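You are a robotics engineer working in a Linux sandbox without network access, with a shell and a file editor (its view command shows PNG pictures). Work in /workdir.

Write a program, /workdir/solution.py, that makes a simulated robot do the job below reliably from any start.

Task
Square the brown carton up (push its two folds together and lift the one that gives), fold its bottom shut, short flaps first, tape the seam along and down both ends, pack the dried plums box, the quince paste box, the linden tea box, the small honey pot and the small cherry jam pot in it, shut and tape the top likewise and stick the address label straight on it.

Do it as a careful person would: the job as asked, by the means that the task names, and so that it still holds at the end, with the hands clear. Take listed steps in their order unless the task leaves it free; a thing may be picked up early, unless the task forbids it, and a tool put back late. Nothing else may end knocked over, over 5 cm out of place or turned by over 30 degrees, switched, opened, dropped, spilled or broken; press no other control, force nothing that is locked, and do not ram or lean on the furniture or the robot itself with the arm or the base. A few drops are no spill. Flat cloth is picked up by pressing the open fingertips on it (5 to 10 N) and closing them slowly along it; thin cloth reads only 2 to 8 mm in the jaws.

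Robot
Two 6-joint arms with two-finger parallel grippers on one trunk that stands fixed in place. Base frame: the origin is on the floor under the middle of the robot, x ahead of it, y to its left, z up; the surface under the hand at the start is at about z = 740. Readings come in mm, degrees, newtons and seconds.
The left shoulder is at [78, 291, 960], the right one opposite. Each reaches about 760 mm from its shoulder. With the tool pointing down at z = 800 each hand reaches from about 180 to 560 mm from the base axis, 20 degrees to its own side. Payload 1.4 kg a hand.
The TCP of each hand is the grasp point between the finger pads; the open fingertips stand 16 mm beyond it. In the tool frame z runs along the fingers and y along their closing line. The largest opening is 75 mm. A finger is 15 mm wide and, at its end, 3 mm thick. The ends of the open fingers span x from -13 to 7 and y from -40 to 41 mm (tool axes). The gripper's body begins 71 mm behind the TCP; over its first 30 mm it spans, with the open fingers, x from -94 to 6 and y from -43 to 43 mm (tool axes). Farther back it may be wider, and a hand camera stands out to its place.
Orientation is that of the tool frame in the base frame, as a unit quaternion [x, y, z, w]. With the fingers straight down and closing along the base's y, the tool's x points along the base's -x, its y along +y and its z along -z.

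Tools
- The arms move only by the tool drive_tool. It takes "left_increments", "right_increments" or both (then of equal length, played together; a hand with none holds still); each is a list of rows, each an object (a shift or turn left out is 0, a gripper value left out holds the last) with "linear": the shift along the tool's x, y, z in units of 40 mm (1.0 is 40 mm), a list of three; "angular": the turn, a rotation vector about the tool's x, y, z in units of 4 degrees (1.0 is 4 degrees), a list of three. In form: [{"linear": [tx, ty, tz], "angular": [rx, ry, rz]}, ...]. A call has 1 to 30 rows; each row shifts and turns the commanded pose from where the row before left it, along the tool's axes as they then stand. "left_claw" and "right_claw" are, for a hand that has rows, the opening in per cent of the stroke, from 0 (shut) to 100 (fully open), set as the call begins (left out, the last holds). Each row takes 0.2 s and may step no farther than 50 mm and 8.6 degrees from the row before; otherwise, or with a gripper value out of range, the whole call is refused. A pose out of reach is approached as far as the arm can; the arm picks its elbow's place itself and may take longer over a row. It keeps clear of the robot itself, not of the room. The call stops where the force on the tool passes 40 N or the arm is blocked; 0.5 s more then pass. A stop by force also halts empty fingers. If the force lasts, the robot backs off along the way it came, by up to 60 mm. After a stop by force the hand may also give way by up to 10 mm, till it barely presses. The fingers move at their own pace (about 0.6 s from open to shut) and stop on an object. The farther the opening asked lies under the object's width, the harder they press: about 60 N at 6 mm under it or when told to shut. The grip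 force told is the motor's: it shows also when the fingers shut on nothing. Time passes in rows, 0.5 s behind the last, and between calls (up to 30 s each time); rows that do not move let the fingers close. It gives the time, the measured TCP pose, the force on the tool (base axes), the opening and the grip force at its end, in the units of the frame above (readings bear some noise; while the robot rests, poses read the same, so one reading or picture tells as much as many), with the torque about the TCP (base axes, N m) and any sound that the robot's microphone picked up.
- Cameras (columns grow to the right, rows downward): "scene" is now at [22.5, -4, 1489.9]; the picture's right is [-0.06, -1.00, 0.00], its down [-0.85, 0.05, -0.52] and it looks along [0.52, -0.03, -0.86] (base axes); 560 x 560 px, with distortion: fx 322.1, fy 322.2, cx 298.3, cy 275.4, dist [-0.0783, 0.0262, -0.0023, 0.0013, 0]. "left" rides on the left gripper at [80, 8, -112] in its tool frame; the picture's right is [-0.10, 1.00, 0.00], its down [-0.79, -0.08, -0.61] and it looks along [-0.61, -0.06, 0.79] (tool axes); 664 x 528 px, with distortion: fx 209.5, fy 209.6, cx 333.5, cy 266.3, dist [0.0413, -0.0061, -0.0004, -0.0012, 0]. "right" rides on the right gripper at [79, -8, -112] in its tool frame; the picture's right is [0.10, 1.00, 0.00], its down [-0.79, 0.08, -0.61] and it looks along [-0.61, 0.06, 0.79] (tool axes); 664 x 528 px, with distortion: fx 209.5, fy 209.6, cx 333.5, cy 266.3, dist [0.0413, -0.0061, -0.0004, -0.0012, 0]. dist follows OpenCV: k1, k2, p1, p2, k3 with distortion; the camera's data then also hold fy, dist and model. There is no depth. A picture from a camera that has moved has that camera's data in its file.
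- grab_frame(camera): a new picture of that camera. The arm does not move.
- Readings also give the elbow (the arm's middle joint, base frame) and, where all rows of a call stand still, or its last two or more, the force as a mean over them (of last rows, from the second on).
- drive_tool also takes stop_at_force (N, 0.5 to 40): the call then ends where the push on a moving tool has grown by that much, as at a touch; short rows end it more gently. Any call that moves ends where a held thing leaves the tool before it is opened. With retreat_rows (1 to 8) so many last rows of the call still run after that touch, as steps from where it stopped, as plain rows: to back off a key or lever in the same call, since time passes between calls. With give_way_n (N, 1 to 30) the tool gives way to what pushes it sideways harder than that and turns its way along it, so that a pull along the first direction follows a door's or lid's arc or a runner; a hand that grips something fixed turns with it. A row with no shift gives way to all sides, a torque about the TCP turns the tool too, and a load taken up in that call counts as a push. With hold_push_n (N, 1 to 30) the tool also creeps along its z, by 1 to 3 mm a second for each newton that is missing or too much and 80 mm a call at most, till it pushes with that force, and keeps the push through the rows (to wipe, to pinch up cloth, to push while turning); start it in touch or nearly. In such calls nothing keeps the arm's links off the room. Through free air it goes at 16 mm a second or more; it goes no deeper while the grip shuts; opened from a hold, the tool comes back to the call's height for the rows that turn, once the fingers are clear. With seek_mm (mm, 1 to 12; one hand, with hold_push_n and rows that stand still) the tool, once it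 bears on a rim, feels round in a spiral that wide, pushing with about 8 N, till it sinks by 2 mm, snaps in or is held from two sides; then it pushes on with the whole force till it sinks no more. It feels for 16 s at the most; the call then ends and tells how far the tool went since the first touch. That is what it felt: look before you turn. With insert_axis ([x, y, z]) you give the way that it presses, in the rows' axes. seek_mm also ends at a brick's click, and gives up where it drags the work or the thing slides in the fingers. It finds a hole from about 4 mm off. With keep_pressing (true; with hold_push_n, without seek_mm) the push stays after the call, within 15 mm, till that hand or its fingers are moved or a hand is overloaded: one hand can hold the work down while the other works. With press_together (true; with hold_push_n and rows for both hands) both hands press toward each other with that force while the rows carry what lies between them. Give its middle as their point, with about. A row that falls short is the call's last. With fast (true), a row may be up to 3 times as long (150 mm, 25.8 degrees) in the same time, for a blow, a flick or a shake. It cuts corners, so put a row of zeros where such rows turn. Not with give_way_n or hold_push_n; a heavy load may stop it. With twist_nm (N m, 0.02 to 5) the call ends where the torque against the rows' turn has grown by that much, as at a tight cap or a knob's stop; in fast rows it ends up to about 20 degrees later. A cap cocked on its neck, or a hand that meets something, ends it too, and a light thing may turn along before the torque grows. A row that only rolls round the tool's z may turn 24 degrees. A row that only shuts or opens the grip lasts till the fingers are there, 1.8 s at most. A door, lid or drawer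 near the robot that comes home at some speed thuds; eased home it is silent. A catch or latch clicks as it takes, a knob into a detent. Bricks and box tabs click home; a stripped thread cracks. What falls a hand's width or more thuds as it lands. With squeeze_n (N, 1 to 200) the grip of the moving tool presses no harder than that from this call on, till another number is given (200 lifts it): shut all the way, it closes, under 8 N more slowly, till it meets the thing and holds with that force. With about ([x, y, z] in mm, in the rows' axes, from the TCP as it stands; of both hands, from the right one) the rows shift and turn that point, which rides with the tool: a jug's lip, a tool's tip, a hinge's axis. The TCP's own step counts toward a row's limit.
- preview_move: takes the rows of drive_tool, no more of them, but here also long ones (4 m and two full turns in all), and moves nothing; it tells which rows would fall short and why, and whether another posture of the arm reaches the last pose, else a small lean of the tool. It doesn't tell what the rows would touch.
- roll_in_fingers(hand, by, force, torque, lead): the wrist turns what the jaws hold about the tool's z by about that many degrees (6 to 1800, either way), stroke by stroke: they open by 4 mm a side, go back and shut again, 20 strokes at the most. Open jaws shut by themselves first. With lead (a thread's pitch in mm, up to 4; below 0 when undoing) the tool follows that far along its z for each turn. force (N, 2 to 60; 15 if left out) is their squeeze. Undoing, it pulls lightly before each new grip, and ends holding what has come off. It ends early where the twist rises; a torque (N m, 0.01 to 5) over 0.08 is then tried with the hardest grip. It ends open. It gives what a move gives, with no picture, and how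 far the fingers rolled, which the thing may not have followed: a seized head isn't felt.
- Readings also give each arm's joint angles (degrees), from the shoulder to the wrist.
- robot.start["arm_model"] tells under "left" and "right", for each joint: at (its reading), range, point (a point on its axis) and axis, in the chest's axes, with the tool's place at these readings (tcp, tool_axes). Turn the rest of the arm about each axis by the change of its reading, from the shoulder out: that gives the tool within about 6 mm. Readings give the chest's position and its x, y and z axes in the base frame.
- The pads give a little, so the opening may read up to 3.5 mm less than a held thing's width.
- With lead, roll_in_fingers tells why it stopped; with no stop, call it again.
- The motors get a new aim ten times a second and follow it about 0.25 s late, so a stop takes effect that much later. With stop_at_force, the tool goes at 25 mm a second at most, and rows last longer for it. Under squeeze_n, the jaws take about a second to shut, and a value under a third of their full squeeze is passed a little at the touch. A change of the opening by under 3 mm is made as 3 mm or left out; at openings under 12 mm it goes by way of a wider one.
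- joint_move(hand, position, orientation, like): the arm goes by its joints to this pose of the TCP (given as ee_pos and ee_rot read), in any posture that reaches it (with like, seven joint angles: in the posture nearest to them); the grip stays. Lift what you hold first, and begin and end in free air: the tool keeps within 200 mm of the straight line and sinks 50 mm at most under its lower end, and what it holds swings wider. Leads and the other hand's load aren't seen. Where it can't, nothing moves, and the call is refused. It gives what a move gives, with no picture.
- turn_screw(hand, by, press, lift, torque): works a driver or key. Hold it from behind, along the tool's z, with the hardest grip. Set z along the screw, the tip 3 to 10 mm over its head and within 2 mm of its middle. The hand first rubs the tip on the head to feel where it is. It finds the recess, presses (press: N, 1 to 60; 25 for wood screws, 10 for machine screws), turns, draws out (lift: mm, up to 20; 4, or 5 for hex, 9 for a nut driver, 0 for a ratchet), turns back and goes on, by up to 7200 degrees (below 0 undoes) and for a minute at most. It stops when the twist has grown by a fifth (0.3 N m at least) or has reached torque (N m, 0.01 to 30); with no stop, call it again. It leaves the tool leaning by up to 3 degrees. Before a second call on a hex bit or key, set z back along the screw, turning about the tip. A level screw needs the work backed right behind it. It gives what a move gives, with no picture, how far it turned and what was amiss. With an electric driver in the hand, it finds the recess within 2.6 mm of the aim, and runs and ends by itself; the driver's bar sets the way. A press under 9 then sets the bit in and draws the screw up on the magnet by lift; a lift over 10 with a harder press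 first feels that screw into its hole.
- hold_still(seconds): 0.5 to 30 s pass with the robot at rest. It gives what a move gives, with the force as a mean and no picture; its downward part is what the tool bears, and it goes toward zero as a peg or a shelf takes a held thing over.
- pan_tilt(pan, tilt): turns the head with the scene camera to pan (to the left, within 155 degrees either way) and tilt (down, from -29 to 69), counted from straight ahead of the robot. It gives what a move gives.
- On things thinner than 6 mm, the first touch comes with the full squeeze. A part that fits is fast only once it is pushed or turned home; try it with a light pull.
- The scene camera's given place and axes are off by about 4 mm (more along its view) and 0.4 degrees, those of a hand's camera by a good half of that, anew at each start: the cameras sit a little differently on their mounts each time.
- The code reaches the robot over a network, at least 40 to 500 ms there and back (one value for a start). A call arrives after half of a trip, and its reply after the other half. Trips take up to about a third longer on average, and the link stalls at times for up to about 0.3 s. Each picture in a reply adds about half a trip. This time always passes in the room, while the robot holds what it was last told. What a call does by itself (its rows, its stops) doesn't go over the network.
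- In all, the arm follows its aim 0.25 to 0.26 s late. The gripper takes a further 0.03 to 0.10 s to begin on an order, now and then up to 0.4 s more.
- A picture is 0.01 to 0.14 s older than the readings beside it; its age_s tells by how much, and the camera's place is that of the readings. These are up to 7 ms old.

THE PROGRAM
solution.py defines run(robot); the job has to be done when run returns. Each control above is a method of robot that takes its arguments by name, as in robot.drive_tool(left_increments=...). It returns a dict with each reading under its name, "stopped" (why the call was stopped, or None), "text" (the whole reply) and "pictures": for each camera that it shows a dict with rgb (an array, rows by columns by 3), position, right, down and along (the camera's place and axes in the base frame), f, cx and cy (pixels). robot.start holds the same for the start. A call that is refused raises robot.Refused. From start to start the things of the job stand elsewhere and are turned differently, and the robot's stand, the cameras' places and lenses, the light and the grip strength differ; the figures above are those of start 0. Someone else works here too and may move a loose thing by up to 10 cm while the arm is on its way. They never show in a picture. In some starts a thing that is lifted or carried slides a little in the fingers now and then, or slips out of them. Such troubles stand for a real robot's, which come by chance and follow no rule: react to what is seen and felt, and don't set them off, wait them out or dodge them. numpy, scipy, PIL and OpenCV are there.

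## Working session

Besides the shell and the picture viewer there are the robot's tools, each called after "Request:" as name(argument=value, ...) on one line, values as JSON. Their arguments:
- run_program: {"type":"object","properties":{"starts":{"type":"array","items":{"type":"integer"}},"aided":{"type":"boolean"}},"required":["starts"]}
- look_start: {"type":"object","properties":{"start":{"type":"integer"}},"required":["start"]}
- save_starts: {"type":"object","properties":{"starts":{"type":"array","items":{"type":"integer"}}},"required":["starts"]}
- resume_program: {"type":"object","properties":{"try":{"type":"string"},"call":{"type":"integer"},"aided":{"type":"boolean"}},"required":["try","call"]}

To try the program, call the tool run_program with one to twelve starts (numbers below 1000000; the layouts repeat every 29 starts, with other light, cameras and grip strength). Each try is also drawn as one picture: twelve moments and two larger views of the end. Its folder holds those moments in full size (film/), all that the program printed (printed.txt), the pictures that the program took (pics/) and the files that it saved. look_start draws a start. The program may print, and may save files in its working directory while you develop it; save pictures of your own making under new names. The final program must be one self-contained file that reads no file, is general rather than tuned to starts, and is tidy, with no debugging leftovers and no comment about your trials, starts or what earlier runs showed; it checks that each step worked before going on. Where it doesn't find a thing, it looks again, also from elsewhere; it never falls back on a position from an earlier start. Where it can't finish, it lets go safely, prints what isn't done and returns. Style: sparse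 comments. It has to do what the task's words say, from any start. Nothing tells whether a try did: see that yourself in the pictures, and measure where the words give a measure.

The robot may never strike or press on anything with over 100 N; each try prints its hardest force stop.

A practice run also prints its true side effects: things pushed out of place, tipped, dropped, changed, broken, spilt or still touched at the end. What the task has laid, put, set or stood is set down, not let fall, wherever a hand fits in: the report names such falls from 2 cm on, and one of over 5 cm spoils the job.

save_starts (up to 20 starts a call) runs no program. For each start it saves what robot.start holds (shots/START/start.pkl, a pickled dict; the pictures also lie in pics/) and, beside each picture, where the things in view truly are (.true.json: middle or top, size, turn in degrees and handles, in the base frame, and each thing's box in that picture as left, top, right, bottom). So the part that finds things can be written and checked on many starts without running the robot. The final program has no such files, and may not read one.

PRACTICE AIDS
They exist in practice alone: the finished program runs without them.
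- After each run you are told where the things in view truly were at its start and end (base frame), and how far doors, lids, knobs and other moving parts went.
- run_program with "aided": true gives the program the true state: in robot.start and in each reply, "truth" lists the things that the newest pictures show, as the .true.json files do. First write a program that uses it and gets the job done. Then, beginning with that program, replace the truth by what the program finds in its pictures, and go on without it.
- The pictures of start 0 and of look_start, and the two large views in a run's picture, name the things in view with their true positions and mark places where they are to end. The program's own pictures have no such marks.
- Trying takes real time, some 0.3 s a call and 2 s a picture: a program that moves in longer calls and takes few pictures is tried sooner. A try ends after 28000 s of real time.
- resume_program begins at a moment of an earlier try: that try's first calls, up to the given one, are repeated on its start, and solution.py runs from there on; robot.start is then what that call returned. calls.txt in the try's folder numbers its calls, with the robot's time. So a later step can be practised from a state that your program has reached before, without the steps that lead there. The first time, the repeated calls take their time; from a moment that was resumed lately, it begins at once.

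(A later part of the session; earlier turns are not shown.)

```bash
cd /workdir; cat src/h_folding.py
```

```text
from g_hands import *


# ---------------------------------------------------------------- squaring, standing up and folding

HANGING = 68      # how steeply the carton hangs from a flap
CREASE_TIME = 10      # seconds that a crease is held so that it sets
STROKE = np.array([0, 30, 60, 90, 115, 135])
LONG_FOLD, LONG_REST = 76, 43


def stopping(base, angle, out=0., up=0.):
    """The left hand at the fold that stays on the table."""
    place = xyz(0, 113 + out, up + np.interp(angle, [60, 115], [-2, 0]))
    return base @ tip_at(place, turn(X, -np.interp(angle, [60, 120], [30, 58])) @ DOWN, Z * 15)


def lifting(base, angle, out=0., up=0.):
    """The right hand at the fold that gives."""
    axes = turn(X, np.interp(angle, [30, 90], [6, -18])) @ turn(Y, -np.interp(angle, [10, 70], [0, 20])) @ DOWN
    place = xyz(0, -110 - out, 6 + up) + turn(X, -angle) @ -Y * 150
    return base @ tip_at(place, axes, xyz(0, 6, np.interp(angle, [2, 60], [3, 5])))


def overfolding(base, angle, out=0.):
    """The right hand on the short wall, pushing the carton past square so that it springs back to square."""
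    place = np.array([0, -110, 2]) + turn(X, -angle) @ [0, -128, -2 - out]
    return base @ tip_at(place, turn(X, np.interp(angle, [90, 110, 150], [18, 35, 25])) @ turn(Y, -20) @ DOWN, Z * 15)


def squeezing(base, angle):
    """The right hand's force, along the diagonal so that the carton does not tip."""
    diagonal = 220 * Y - turn(X, -angle) @ -Y * 150
    size = np.interp(angle, [8, 17, 30, 45, 60, 90], [22, 15, 8.5, 5.5, 4.2, 3.2]) / np.linalg.norm(diagonal, axis=-1)
    return (diagonal * size[..., None] + xyz(0, 0, -np.interp(angle, [20, 60, 90], [0, 1.2, 6]))) @ base[:3, :3].T


def raising(base, goal, share):
    """The upper bottom flap's frame as the carton is swung up (share 0 to 1), set on an edge and tipped upright at goal (1 to 2)."""
    tilt, bend = np.interp(share, [0, 1, 2], [0, HANGING, 90]), np.interp(share, [0, .35, 1, 2], [22, 11, 9, -10])
    start, end = spot(base), spot(goal) - [0, 0, 90]
    end[2] = start[2] + wrap(end[2] - start[2])
    edge = np.array([HALF[2] + FLAP, 0, -OUTSIDE[1]])
    end[:2] += level(end[2])[:2] * (-(turn(Y, HANGING) @ edge)[0] - OUTSIDE[1])
    x, y, yaw = np.moveaxis(start + np.multiply.outer(np.minimum(share, 1), end - start), -1, 0)
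    tipping = (turn(Y, np.minimum(tilt, HANGING)) @ edge)[..., 0]
    lift = np.interp(share, [0, .3, .8, 1, 2], [0, 14, 14, -2, 0])
    return stand(x, y, yaw) @ frame(xyz(tipping, 0, lift), turn(Y, tilt)) @ frame([-HALF[2], 0, HALF[1]] - edge, turn(Y, bend))


def raising_pinches():
    along, slant, flip, hinge = ways((-20, 0, 20), range(-40, 41, 10), (0, 180), (26, 34, 42))
    return frame(xyz(-hinge, along, 0), turn(Z, slant) @ pointing(X, -Z) @ turn(Z, flip)), np.abs(slant) * .08 + np.abs(along) * .03 + hinge * .15


def bars(place, yaws, tilt=0):
    """The closed hand's slanted edge laid level about a place, with its tip toward one of the yaws."""
    sway, yaw = ways(range(-40, 41, 5), yaws)
    axes = turn(Y, 12 * np.abs(np.sin(np.radians(sway))) - tilt) @ turn(X, sway) @ turn(Y, -37.5) @ DOWN @ turn(Z, 180)
    return frame(place, turn(Z, yaw)) @ tip_at(X * 54, axes, [-8, 0, 14])


class Folder(Hands):
    creased = False

    def plan_squaring(self, base):
        angles = 2, 30, 60, 90
        left = [(stopping(base, *key), []) for key in ((2, 6, 40), (2,), (128,), (110, 12, 4), (110, 22, 45))]
        right = [(lifting(base, 2, 12, 40), [])] + [(lifting(base, a), []) for a in angles] + [(overfolding(base, a), []) for a in (90, 128)]
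        room = min(self.pick(arm, stages, width=0)[0] for arm, stages in ((self.left, left), (self.right, right)))
        return min(room, self.plan_raising(base, base @ stand(-20, 0, 90, 0), [0, .5])[0] + 2) if room > 0 else room

    def lay_out(self):
        """Slides the flat carton to where both hands can work on it."""
        leeway = self.gauge(FLAT_FOOT, ['carton'], 70)
        for least in 8, 6, 4, 3, 3:
            flat = self.base @ inverse(LOWER_WALL)
            room = min(self.plan_squaring(self.base), leeway(spot(flat))[0] + 20) - 99 * (abs(spot(flat)[2]) > 20)
            if room >= least or self.opening > 8:
                return
            better, goal = self.site(leeway, *around([450, -70, 0], (150, 150, 12)), lambda pose: self.plan_squaring(pose @ LOWER_WALL))
            if better < room + 2:
                break
            enough(better, 'square the carton up')
            pairs = [[(x, y, 0), (-x, -y, 0)] for x, y in ((0, 150), (85, 125), (-85, 125), (105, 70), (-105, 70), (105, 0))]
            self.base = self.drag([self.left, self.right], self.way(self.gauge(FLAT_FOOT, ['carton'], 110), flat, goal), TABLE + 9, pairs) @ LOWER_WALL
            self.see_tube()
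        enough(room, 'square the carton up')

    def square_up(self):
        self.see_tube()
        if self.opening > 84:
            return True
        self.lay_out()
        base, start, left, right, down = self.base, self.opening, self.left, self.right, -Z * 4

        def both(angles, poses, forces, share=1.):
            self.push((left, stopping(base, angles), down - forces * [share, share, 0]), (right, poses, forces), most=30, rest=0)

        for arm, place, out in (left, stopping, 6), (right, lifting, 12):
            self.grip(arm, 0)
            self.come(arm, place(base, start, out, 40))
            self.slide(arm, place(base, start, out, 2), mm=8)
            self.settle(arm, times=2)
        self.push((left, [stopping(base, start, 6)] * 3, np.outer([.4, .7, 1], down)))
        closing = np.linspace(1, 0, 6)[1:]
        self.push((left, stopping(base, start, closing * 6), down), (right, lifting(base, start, closing * 12)))
        angles = np.full(10, start)
        both(angles, lifting(base, angles), np.outer(np.linspace(.1, 1, 10), squeezing(base, start)))
        angles = np.r_[3:11, 11:31:1.5, 32:91:2]
        angles = angles[angles >= start]
        both(angles, lifting(base, angles), squeezing(base, angles))
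        poses = line(right.goal, overfolding(base, 90), 5, 4)
        both(np.full(len(poses), 90), poses, np.tile(base[:3, 1] * 3.3, (len(poses), 1)))
        angles = np.arange(92, 129, 2)
        forces = (turn(X, -angles) @ xyz(0, np.interp(angles, [92, 128], [0, 2.5]), np.interp(angles, [90, 175], [3.3, 5.5]))[..., None])[..., 0]
        both(angles, overfolding(base, angles), forces @ base[:3, :3].T, .7)
        self.wait(CREASE_TIME)
        self.opening, angles = 92, np.arange(126, 79, -3)
        self.push((left, stopping(base, np.maximum(angles, 110), np.linspace(0, 12, len(angles)), 4)), (right, overfolding(base, angles, 3)))
        self.blocks['carton'] = tube(base, self.opening)
        self.push(*[(arm, line(arm.goal, frame(base[:3, 1] * out + Z * 40) @ arm.goal)) for arm, out in ((left, 10), (right, -30))])

    def plan_raising(self, base, goal, shares=(0, .35, .7, 1, 2)):
        grips, cost = raising_pinches()
        stages = [(raising(base, goal, share) @ grips, []) for share in shares]
        lying = [(pose, half + [8, 0, 0]) for pose, half in tube(base, 90)]
        stages = [(back(stages[0][0], mm), lying) for mm in (75, 0)] + stages[1:] + [(back(stages[-1][0], 60), [])]
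        options = [(*self.pick(arm, stages, cost, width=70), arm) for arm in (self.right, self.left)]
        room, way, arm = max(options, key=lambda option: option[0])
        return room, arm, grips[way]

    def stand_up(self):
        if self.box is not None:
            try:
                self.see_box()
                return True
            except Trouble:
                self.box = None
        self.see_tube()
        if self.opening < 78:
            return self.square_up() and False
        base = self.base @ frame(-Y * HALF[1] * 2 * np.cos(np.radians(self.opening)))
        room, goal = self.site(self.gauge(FOOT, ['carton'], 0), *around([400, -70, 98]), lambda pose: self.plan_raising(base, pose)[0])
        enough(room, 'stand the carton up')
        _, arm, grip = self.plan_raising(base, goal)
        first = raising(base, goal, 0) @ grip
        self.reach(arm, lifted(first, -1), 74, 75)
        self.push((arm, line(arm.goal, first, 1)[:3]), **{arm.side + '_claw': 0})
        if not 1.2 < self.grip(arm, 0) < 7:
            raise Trouble('the fingers have missed the flap')
        self.push((arm, raising(base, goal, np.r_[np.linspace(0, 1, 20)[1:], np.linspace(1, 2, 12)]) @ grip))
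        self.note(lifted(goal, ON_FLAPS - TABLE))
        self.release(arm, 60, 60)

    def swing(self, arm, flap, grip, first, last):
        """Turns a pinched flap, pressing the carton on the table meanwhile."""
        faces = flap_frame(self.box, flap, np.linspace(first, last, int(abs(last - first) / 3) + 2)[1:])
        poses = faces @ grip
        self.push((arm, poses, wrench(poses, faces[:, :3, 3], -Z * 8, faces[:, :3, 0] * 250 * np.sign(last - first))), rest=0)

    def unwind(self, arm, flap, grip, first, last):
        """Back to where the flap will rest, so that it does not throw the carton when it is let go."""
        self.push((arm, flap_frame(self.box, flap, np.linspace(first, last, 8)) @ grip))
        self.release(arm, PINCH_WIDTH, 50)

    def bend_out(self, flap):
        """A long flap that leans in would catch the short ones."""
        def plan(box):
            keys, grips = [(box, angle) for angle in (self.angles[flap], -24, -8)], pinches()
            return max([(*self.plan_pinch(arm, flap, keys, grips, np.abs(grips[:, 0, 3]) * .03, 8), arm) for arm in self.arms.values()], key=lambda p: p[0])

        grip, arm = self.ready(plan, [400, -50, 95])
        self.pinch(arm, flap_frame(self.box, flap, self.angles[flap]) @ grip)
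        self.swing(arm, flap, grip, self.angles[flap], -24)
        self.angles[flap] = -7
        self.unwind(arm, flap, grip, -24, -8)
        self.see_box()

    def plan_short(self, box):
        plans = []
        for arm, flap in zip(self.arms.values(), SHORT_FLAPS):
            keys = [(apply(flap_frame(box, flap, angle), [0, 4, 55] if angle else [0, 26, 70]),
                     [*panels(box, {**self.angles, **dict.fromkeys(SHORT_FLAPS, angle)}), screen(box[:3, 3], box[:3, 0])]) for angle in STROKE]
            plans.append(self.stroke(arm, keys))
            if plans[-1][0] < 0:
                break
        return min(room for room, _ in plans) + 3, [axes for _, axes in plans]

    def fold_short(self):
        """Both short flaps at once and well past flat, as they spring back."""
        self.see_box()
        if min(self.angles[flap] for flap in SHORT_FLAPS) > 55:
            return True
        for flap in LONG_FLAPS:
            if self.seen[flap] > (-3 if self.setbacks else 2):
                self.bend_out(flap)
        axes, = self.ready(self.plan_short, [400, -50, 95])
        box, deepest = self.box, 135 if self.box[2, 3] == ON_FLAPS else 128

        def both(angles, out, force):
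            for arm, flap, own in zip(self.arms.values(), SHORT_FLAPS, axes):
                faces = flap_frame(box, flap, np.array(angles, float))
                places = (faces @ frame(xyz(0, 4 + out, 55)))[..., :3, 3]
                yield arm, tip_at(places, blend(own, STROKE, angles)), -faces[:, :3, 1] * np.reshape(force, (-1, 1))

        first = min(0, *self.angles.values())
        for arm, poses, _ in both([first], 30, 0):
            self.grip(arm, 0)
            self.come(arm, poses[0])
        self.push(*both([first] * 5, np.linspace(24, 0, 5), 0))
        self.note(box, dict.fromkeys(SHORT_FLAPS, 78))
        for angles in np.r_[first:60:3], np.r_[60:deepest:3, [deepest] * 4]:
            self.push(*both(angles, 0, np.interp(angles, [0, 45, deepest - 1, deepest], [.5, 2, 2, 5])), rest=0)
            if max(np.linalg.norm(gap(arm.pose, arm.goal)[:3]) for arm in self.arms.values()) > 42:
                raise Trouble('the short flaps are caught')
        self.push(*both(np.linspace(deepest, 50, 16), 5, 0))
        self.push(*[(arm, line(arm.goal, frame(Z * 50 + box[:3, 0] * SIGN[arm.side] * 30) @ arm.goal)) for arm in self.arms.values()])

    def plan_long(self, box, flap):
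        """The left hand turns the flap by its end; while the other long flap is still up, the right holds the short ones down."""
        grips, flat = pinches(ends_only=True), dict.fromkeys(SHORT_FLAPS, 88)
        keys = [(box, angle) for angle in (self.angles[flap], 36, LONG_FOLD, LONG_REST)]
        room, grip = self.plan_pinch(self.left, flap, keys, grips, (grips[:, 2, 3] < 50) * 2., 8, flat)
        if room < 0 or max(self.angles[other] for other in LONG_FLAPS) > 22:
            return room, grip, None
        holds = box @ bars([8, -16 * flap[1], 45], (-10, 0, 10), 8)
        near = [*panels(box, {**self.angles, flap: 30})[6:], *self.balls_at(self.left, flap_frame(box, flap, np.array([0, 36])) @ grip, width=3)]
        spare, hold = self.pick(self.right, [(holds, near), (lifted(holds, 45), near), (frame(Z * 100 - box[:3, 0] * 25) @ holds, near)], excuse=0, press=5)
        return min(room, spare + 2), grip, holds[hold]

    def fold_long(self, flap, wish):
        self.see_box()
        if self.angles[flap] > 22:
            return True
        grip, bar = self.ready(lambda box: self.plan_long(box, flap), wish)
        box, left, right, start = self.box, self.left, self.right, self.angles[flap]
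        self.pinch(left, flap_frame(box, flap, start) @ grip)
        if bar is not None:
            above, heights = frame(Z * 100 - box[:3, 0] * 25) @ bar, np.arange(40, -1, -4)
            self.grip(right, 0)
            self.come(right, above)
            self.slide(right, lifted(bar, 45))
            self.settle(right)
            self.push((right, lifted(bar, heights), np.outer(np.interp(heights, [0, 35], [5, 0]), -Z)))
        self.angles[flap], self.creased = LONG_REST - 6, False
        self.swing(left, flap, grip, start, 36)
        if bar is not None:
            self.slide(right, lifted(bar, 45), above)
            self.park(right)
        self.swing(left, flap, grip, 36, LONG_FOLD)
        self.seen.update(dict.fromkeys(SHORT_FLAPS, 86))
        self.note(box, dict.fromkeys(SHORT_FLAPS, 86))
        self.unwind(left, flap, grip, LONG_FOLD, LONG_REST)

    def crease(self):
        """Presses both long flaps flat once, so that they come to rest close enough for the fingers to span them."""
        holds = np.concatenate([self.box @ bars([x, 0, OUTSIDE[2]], (-100, -90, -80, 80, 90, 100)) for x in (0, -30, 30)])
        stages = [(lifted(holds, 90), []), (holds, moved(self.box, [cuboid(-OUTSIDE, OUTSIDE - Z * 14)]))]
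        room, way, arm = max([(*self.pick(arm, stages, np.arange(len(holds)) * 2 / len(holds), excuse=0, press=12), arm) for arm in self.arms.values()], key=lambda p: p[0])
        self.creased = True
        if room > 2:
            heights = np.arange(80, -1, -4)
            poses, middles = lifted(holds[way], heights), apply(holds[way], [-51, 0, -19]) + np.outer(heights, Z)
            self.grip(arm, 0)
            self.come(arm, lifted(holds[way], 90))
            self.note(self.box, dict.fromkeys(LONG_FLAPS, 48))
            self.push((arm, poses, wrench(poses, middles, np.outer(np.interp(heights, [0, 50, 70], [15, 10, 0]), -Z))), rest=0)
            self.push((arm, poses[::-1], wrench(poses, middles, np.outer(np.interp(heights, [0, 30], [12, 0]), -Z))[::-1]))
```

```bash
cd /workdir; cat src/i_taping.py
```

```text
from h_folding import *


# ---------------------------------------------------------------- taping and turning over

ROLLER, ROLLER_RADIUS, HUB = np.array([206., -33, 29]), 12, drum(100, 26, 36.5, 53, 54)
TOP_START = ROLLER_RADIUS * np.pi / 2      # distances along the roller's way, from the first edge
TOP_END = TOP_START + 2 * OUTSIDE[0]
LAST_WALL, TAIL = TOP_END + TOP_START, 47
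CORNER_WIDTH, TURNING_HEIGHT = 62, TABLE + 198


def tape_way(distance):
    """The roller's axis and the way that it presses, in the carton's frame."""
    normal = turn(Y, np.interp(distance, [0, TOP_START, TOP_END, LAST_WALL], [0, 90, 90, 180])) @ X
    along = np.interp(distance, [TOP_START, TOP_END], [-OUTSIDE[0], OUTSIDE[0]])
    return xyz(along, 0, OUTSIDE[2] + np.minimum(distance, 0) - np.maximum(distance - LAST_WALL, 0)) - normal * ROLLER_RADIUS, normal


def gun_at(box, distance, tilt, out=0.):
    axis, normal = tape_way(distance)
    return box @ tip_at(axis - normal * np.expand_dims(out, -1), np.c_[-Z, -X, Y] @ turn(Z, -tilt), ROLLER)


def roofs():
    """The open fingers astride the seam."""
    along, lean, flip = ways((60, 48, 72), (28, 20, 34), (180, 0))
    return tip_at(xyz(along, 0, OUTSIDE[2]), turn(Y, lean) @ DOWN @ turn(Z, flip)), np.abs(along - 60) * .15 + (lean > 28) * 3 + (flip == 0) * 8


def cornering(corner, way, share, out=0.):
    """The open fingers astride an upright edge; the hand dips toward the table before the carton is turned and after."""
    yaw, skew, flip, before, after = way
    inward = unit([-corner[0], -corner[1], 0])
    axes = turn(Z, yaw) @ pointing(inward, np.cross(Z, inward)) @ turn(Z, skew)
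    middle = (OUTSIDE - np.abs(axes[..., 1]) * CORNER_WIDTH / 2) * [*corner, 0]
    return tip_at(middle, axes @ turn(Y, before * (1 - share) - after * share) @ turn(Z, flip), xyz(-1, 0, 14 + out))


def tumbling(box, goal, share, height):
    """The carton on its way to goal, turned over about a diagonal."""
    start, diagonal = spot(box), OUTSIDE * [1, -1, 0]
    step = spot(goal) - start - [0, 0, 2 * heading(diagonal)]
    step[2] = wrap(step[2], 180)
    return stand(*np.moveaxis(start + np.multiply.outer(share, step), -1, 0), height) @ frame(axes=turn(diagonal, 180 * np.asarray(share)))


class Taper(Folder):
    taped = False

    def gun_site(self, needs, ignore=()):
        """A place for the gun, out of the carton's way."""
        gun, places = self.gun, ways(range(200, 640, 15), range(-640, -300, 15), range(-180, 180, 10)).T
        corners = np.vstack([apply(pose, HULL * half) for pose, half in gun.body])
        inmost = (stand(*places.T)[:, 1] @ np.c_[corners, np.ones(len(corners))].T).max(1)
        middles = (stand(*places.T) @ np.r_[gun.middle, 1])[:, :2]
        crowding = sum(np.linalg.norm(middles - thing.pose[:2, 3], axis=1) < 150 for thing in self.goods if thing.name in ignore)
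        return self.free_site(gun, places, np.clip(inmost + LANE['right'] + 10, 0, None) * 2 + crowding * 15, needs, ignore)

    def carry_gun(self, goal):
        """To the goal, or to a place on the way if no one grasp will do for both."""
        gun, (tools, cost) = self.gun, grasps(self.gun)
        room, way = self.plan_taking(gun, [gun.pose, goal], tools, cost)
        grasp = tools[way] if room > 1 else self.choose_grasp(gun, tools, cost)
        if room <= 1:
            room, way = self.plan_taking(gun, goal, tools, cost)
            enough(room, 'set the tape gun down')
            goal = self.gun_site([grasp, tools[way]])
        self.take_up(gun, grasp)
        self.put_down(self.right, goal)

    def plan_taping(self, box):
        first, last = ways((5, 10, 15), (-62, -56, -68))
        keys = ((-TAIL, first, 24), (-TAIL, first, 0), (TOP_START / 2, first, 8), (125, first, 0), (190, (first + last) / 2, 0),
                (TOP_END - 9, last, 0), (LAST_WALL, last, 4), (LAST_WALL + TAIL, last, 0), (LAST_WALL + TAIL, last, 28))
        poses, held = [gun_at(box, *key) @ TAPING_GRASP for key in keys], dict(thing=self.gun, grasp=TAPING_GRASP, width=22)
        room, way = self.pick(self.right, [(pose, solid(box)) for pose in poses], np.abs(first - 5) * .1 + np.abs(last + 62) * .4, **held)
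        taking = self.balls_at(self.right, back(self.gun.set_aside @ TAPING_GRASP, np.array([0, STAND_OFF])), width=56)
        room = min(room, box_distance(taking, *solid(box, 65)[0]).min() - 3)
        if room < 0:
            return room, None, None, None
        right = self.balls_at(self.right, np.array(poses)[:, way], **held)
        holds, cost = roofs()
        stages = [(lifted(box @ holds, 80), []), (box @ holds, [*solid(box), right[1], right[3]])]
        spare, roof = self.pick(self.left, stages, cost, width=75, press=20)
        axes = ATTITUDES[ATTITUDES[:, 2, 2] < -.45]
        rests = np.concatenate([tip_at(apply(box, [along, -52, OUTSIDE[2]]), axes) for along in (10, -40, 60)])
        stages = [(lifted(rests, 25), [right[5]]), (rests, [*solid(box), right[5], right[7]]), (lifted(rests, -35), [right[5], right[7]])]
        more, rest = self.pick(self.left, stages, rests[:, 2, 2] * 4 + 4, press=12)
        return min(room, spare, more), (first[way], last[way]), box @ holds[roof], rests[rest]

    def inspect_gun(self):
        """Measures with the hand's camera how the gun sits in the fingers."""
        def seat(values):
            return nudge(frame(TAPING_GRASP[:3, 3]), values) @ frame(-TAPING_GRASP[:3, 3])

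        with self.right.as_if(load=NO_LOAD):
            view, gun = self.look('right'), self.right.pose @ inverse(TAPING_GRASP)
        fits = [fit([view], lambda v: moved(gun @ seat(v), HUB), [x, 0, 0, 0, pitch, 0], [6, 1.5, 3, 1.5, 6, 1.5], 'red', (24, 16, 10, 6, 4, 3), step=3)
                for x, pitch in ((0, 0), (12, 0), (0, 10), (0, -10))]
        values, share = next((found for found in fits if found[1] > .6), fits[0])
        if share > .6:
            self.right.hold(self.gun, inverse(seat(values)) @ TAPING_GRASP)
        if share <= .6 or (np.abs(values) > [18, 5, 10, 5, 10, 5]).any():
            raise Trouble('the tape gun has slipped in the fingers')

    def roller(self, box):
        return apply(inverse(box) @ self.right.pose @ inverse(self.right.grasp), ROLLER)

    def felt(self, box, distance, flex):
        """The carton's frame by where the pressed roller rests."""
        axis, normal = tape_way(distance)
        return box @ frame(normal * ((self.roller(box) - axis) @ normal - flex))

    def roll(self, box, distances, tilts, forces, outs=0., step=3):
        """A few rows at a time, steering the roller back to its way."""
        arm, (distances, tilts, forces, outs) = self.right, np.broadcast_arrays(np.atleast_1d(distances), tilts, forces, outs)
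        (axes, normals), poses = tape_way(distances), gun_at(box, distances, tilts, outs) @ arm.grasp
        ways = normals @ box[:3, :3].T
        loads = wrench(poses, apply(box, axes), ways * forces[:, None])
        for first in range(0, len(poses), step):
            last = min(first + step, len(poses)) - 1
            self.push((arm, poses[first:last + 1], loads[first:last + 1]), rest=0)
            arm.correct(apply(inverse(arm.grasp), ROLLER), ways[last] if forces[last] else None)
            if (self.roller(box) - axes[last]) @ normals[last] > 14:
                raise Trouble('the roller has left the carton')

    def round_edge(self, box, first, last, tilt):
        """Through the air, as a pressed roller would shoot over the edge."""
        self.roll(box, first, tilt, [1.5, 0], [0, 2], step=2)
        self.roll(box, np.linspace(first, last, 10)[1:], tilt, 0, [4, 6, 6, 6, 6, 6, 5, 4, 3])
        self.roll(box, last, tilt, [0, 0, 1, 2.5, 4], [3, 1, 0, 0, 0], step=1)

    def lay_tape(self, tilts, roof, rest):
        """One strip up a wall, along the seam and down the other wall; whether each stretch was heard to run off unbroken."""
        def stretch(*way, **options):
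            before = len(self.sounds)
            self.roll(box, *way, **options)
            heard.append('rip' in self.sounds[before:])

        box, left, right, (first, last), heard = self.box, self.left, self.right, tilts, []
        self.grip(left, 75)
        self.come(left, lifted(roof, 80))
        heights = np.arange(75, -1, -5)
        self.push((left, lifted(roof, heights), np.outer(np.interp(heights, [0, 45, 55], [20, 4, 0]), -Z)))
        if abs(gap(roof, left.pose)[2]) > 12:
            raise Trouble('the flaps do not go down')
        self.note(box, dict.fromkeys(FLAPS, 90))
        self.seen.update(dict.fromkeys(SHORT_FLAPS, 90))
        self.come(right, gun_at(box, -TAIL, first, 24) @ right.grasp)
        self.inspect_gun()
        self.slide(right, gun_at(box, -TAIL, first, 14) @ right.grasp, mm=6)
        self.settle(right)
        self.roll(box, -TAIL, first, [0, 0, 0, 1, 2.5, 4, 4, 4], [9, 4, 0, 0, 0, 0, 0, 0], step=2)
        box, self.sounds = self.felt(box, -TAIL, 3), []
        stretch(np.linspace(3 - TAIL, -10, 12), first, 4)
        self.round_edge(box, -10, TOP_START + 11, first)
        stretch(np.arange(TOP_START + 16, 125, 5), first, 6, step=4)
        self.lean_on(left, 16, 0)
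        self.slide(left, lifted(left.goal, 40))
        self.park(left)
        distances = np.linspace(125, TOP_END - 9, 24)
        stretch(distances, np.interp(distances, [130, TOP_END - 9], tilts), 6, step=4)
        self.roll(box, TOP_END - 9, last, [3, 1], step=2)
        box = self.felt(box, TOP_END - 9, 1)
        self.grip(left, 0)
        self.come(left, lifted(rest, 25))
        self.slide(left, rest, mm=5)
        self.lean_on(left, 0, 12)
        self.round_edge(box, TOP_END - 9, LAST_WALL + 15, last)
        stretch(np.linspace(LAST_WALL + 18, LAST_WALL + TAIL, 10), last, 4, step=2)
        whole = all(heard) and 'snap' not in self.sounds
        self.roll(box, LAST_WALL + TAIL, last, [3, 2, 1, 0], step=2)
        self.roll(box, LAST_WALL + TAIL, last, 0, np.arange(4, 30, 5))
        self.lean_on(left, 12, 0)
        self.slide(left, lifted(rest, 40))
        self.park(left)
        return whole

    def tape_up(self, wish):
        gun = self.gun
        self.see_box()
        cover = self.tape_cover()
        self.sealed = cover > .4
        if self.taped and cover > .9:
            return True
        if not self.sealed:
            self.note(self.box, {flap: min(self.angles[flap], 52) for flap in LONG_FLAPS})
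        plan = self.ready(self.plan_taping, wish)
        if not self.creased:
            return self.crease()
        self.see(gun)
        if self.plan_taking(gun, gun.pose, TAPING_GRASP)[0] < 1:
            gun.set_aside = self.gun_site([self.choose_grasp(gun, *grasps(gun)), TAPING_GRASP])
            return self.carry_gun(gun.set_aside)
        self.take_up(gun, TAPING_GRASP)
        self.inspect_gun()
        self.taped = self.lay_tape(*plan)
        self.put_down(self.right, gun.set_aside)

    def plan_turning(self, box, goal):
        turns = ways((-20, -10, 0, 10, 20), (-20, -10, 0, 10, 20), (0, 180), (0, 10, 20, 30, 40), (10, 20, 30, 40))
        cost = np.abs(turns[:2]).sum(0) * .15 + turns[3:].sum(0) * .03
        keys = [(0, ON_FLAPS, 45), (0, ON_FLAPS, 0), *[(share, TURNING_HEIGHT, 0) for share in np.linspace(0, 1, 7)], (1, ON_FLAPS, 0), (1, ON_BOTTOM, 0), (1, ON_BOTTOM, 45)]
        room, picked = ROOMY, []
        for arm, corner in (self.left, (1, -1)), (self.right, (-1, 1)):
            stages = [(pose @ cornering(corner, turns, share, out), moved(pose, [cuboid(-OUTSIDE - Z * FLAP, OUTSIDE)]))
                      for share, height, out in keys for pose in [tumbling(box, goal, share, height)]]
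            spare, way = self.pick(arm, stages, cost, excuse=24, width=CORNER_WIDTH)
            room = min(room, spare)
            picked.append((arm, corner, turns[:, way]))
            if room < 0:
                break
        return room, picked

    def turn_over(self):
        """Between the open fingers of both hands, which hold two opposite edges."""
        self.see_box()
        if not self.sealed:
            return True
        ahead = [15, 0, 62]
        room, goal = self.site(self.gauge(FOOT, ['carton'], 10), *around([420, -15, 68], (90, 150, 30)),
                               lambda pose: self.plan_turning(stand(*spot(pose) + ahead, ON_FLAPS), pose)[0])
        enough(room, 'turn the carton over')
        picked, = self.ready(lambda box: self.plan_turning(box, goal), spot(goal) + ahead, (90, 90, 24))
        box = self.box

        def both(shares, heights, outs, forces):
            shares, heights, outs, forces = np.broadcast_arrays(np.atleast_1d(shares), heights, outs, forces)
            poses = tumbling(box, goal, shares, heights)
            self.push(*[(arm, poses @ cornering(corner, way, shares, outs), poses[:, :3, :3] @ unit(OUTSIDE * [*corner, 0]) * -forces[:, None])
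                        for arm, corner, way in picked], regardless=True)

        for arm, corner, way in picked:
            self.grip(arm, CORNER_WIDTH)
            self.come(arm, box @ cornering(corner, way, 0, 45))
        both(0, ON_FLAPS, np.linspace(38, 0, 7), 0)
        both(0, ON_FLAPS, 0, np.linspace(0, 7, 5)[1:])
        both(0, np.linspace(ON_FLAPS, TURNING_HEIGHT, 9)[1:], 0, 7)
        both(np.linspace(0, 1, 31)[1:], TURNING_HEIGHT, 0, 7)
        both(1, np.linspace(TURNING_HEIGHT, ON_BOTTOM - 3, 16)[1:], 0, 7)
        self.sealed, self.taped, self.seen = False, False, dict.fromkeys(FLAPS, 0.)
        self.note(lifted(goal, ON_BOTTOM - TABLE), self.seen)
        both(1, ON_BOTTOM, 0, np.linspace(7, 0, 5)[1:])
        both(1, ON_BOTTOM, np.linspace(5, 45, 6), 0)
```

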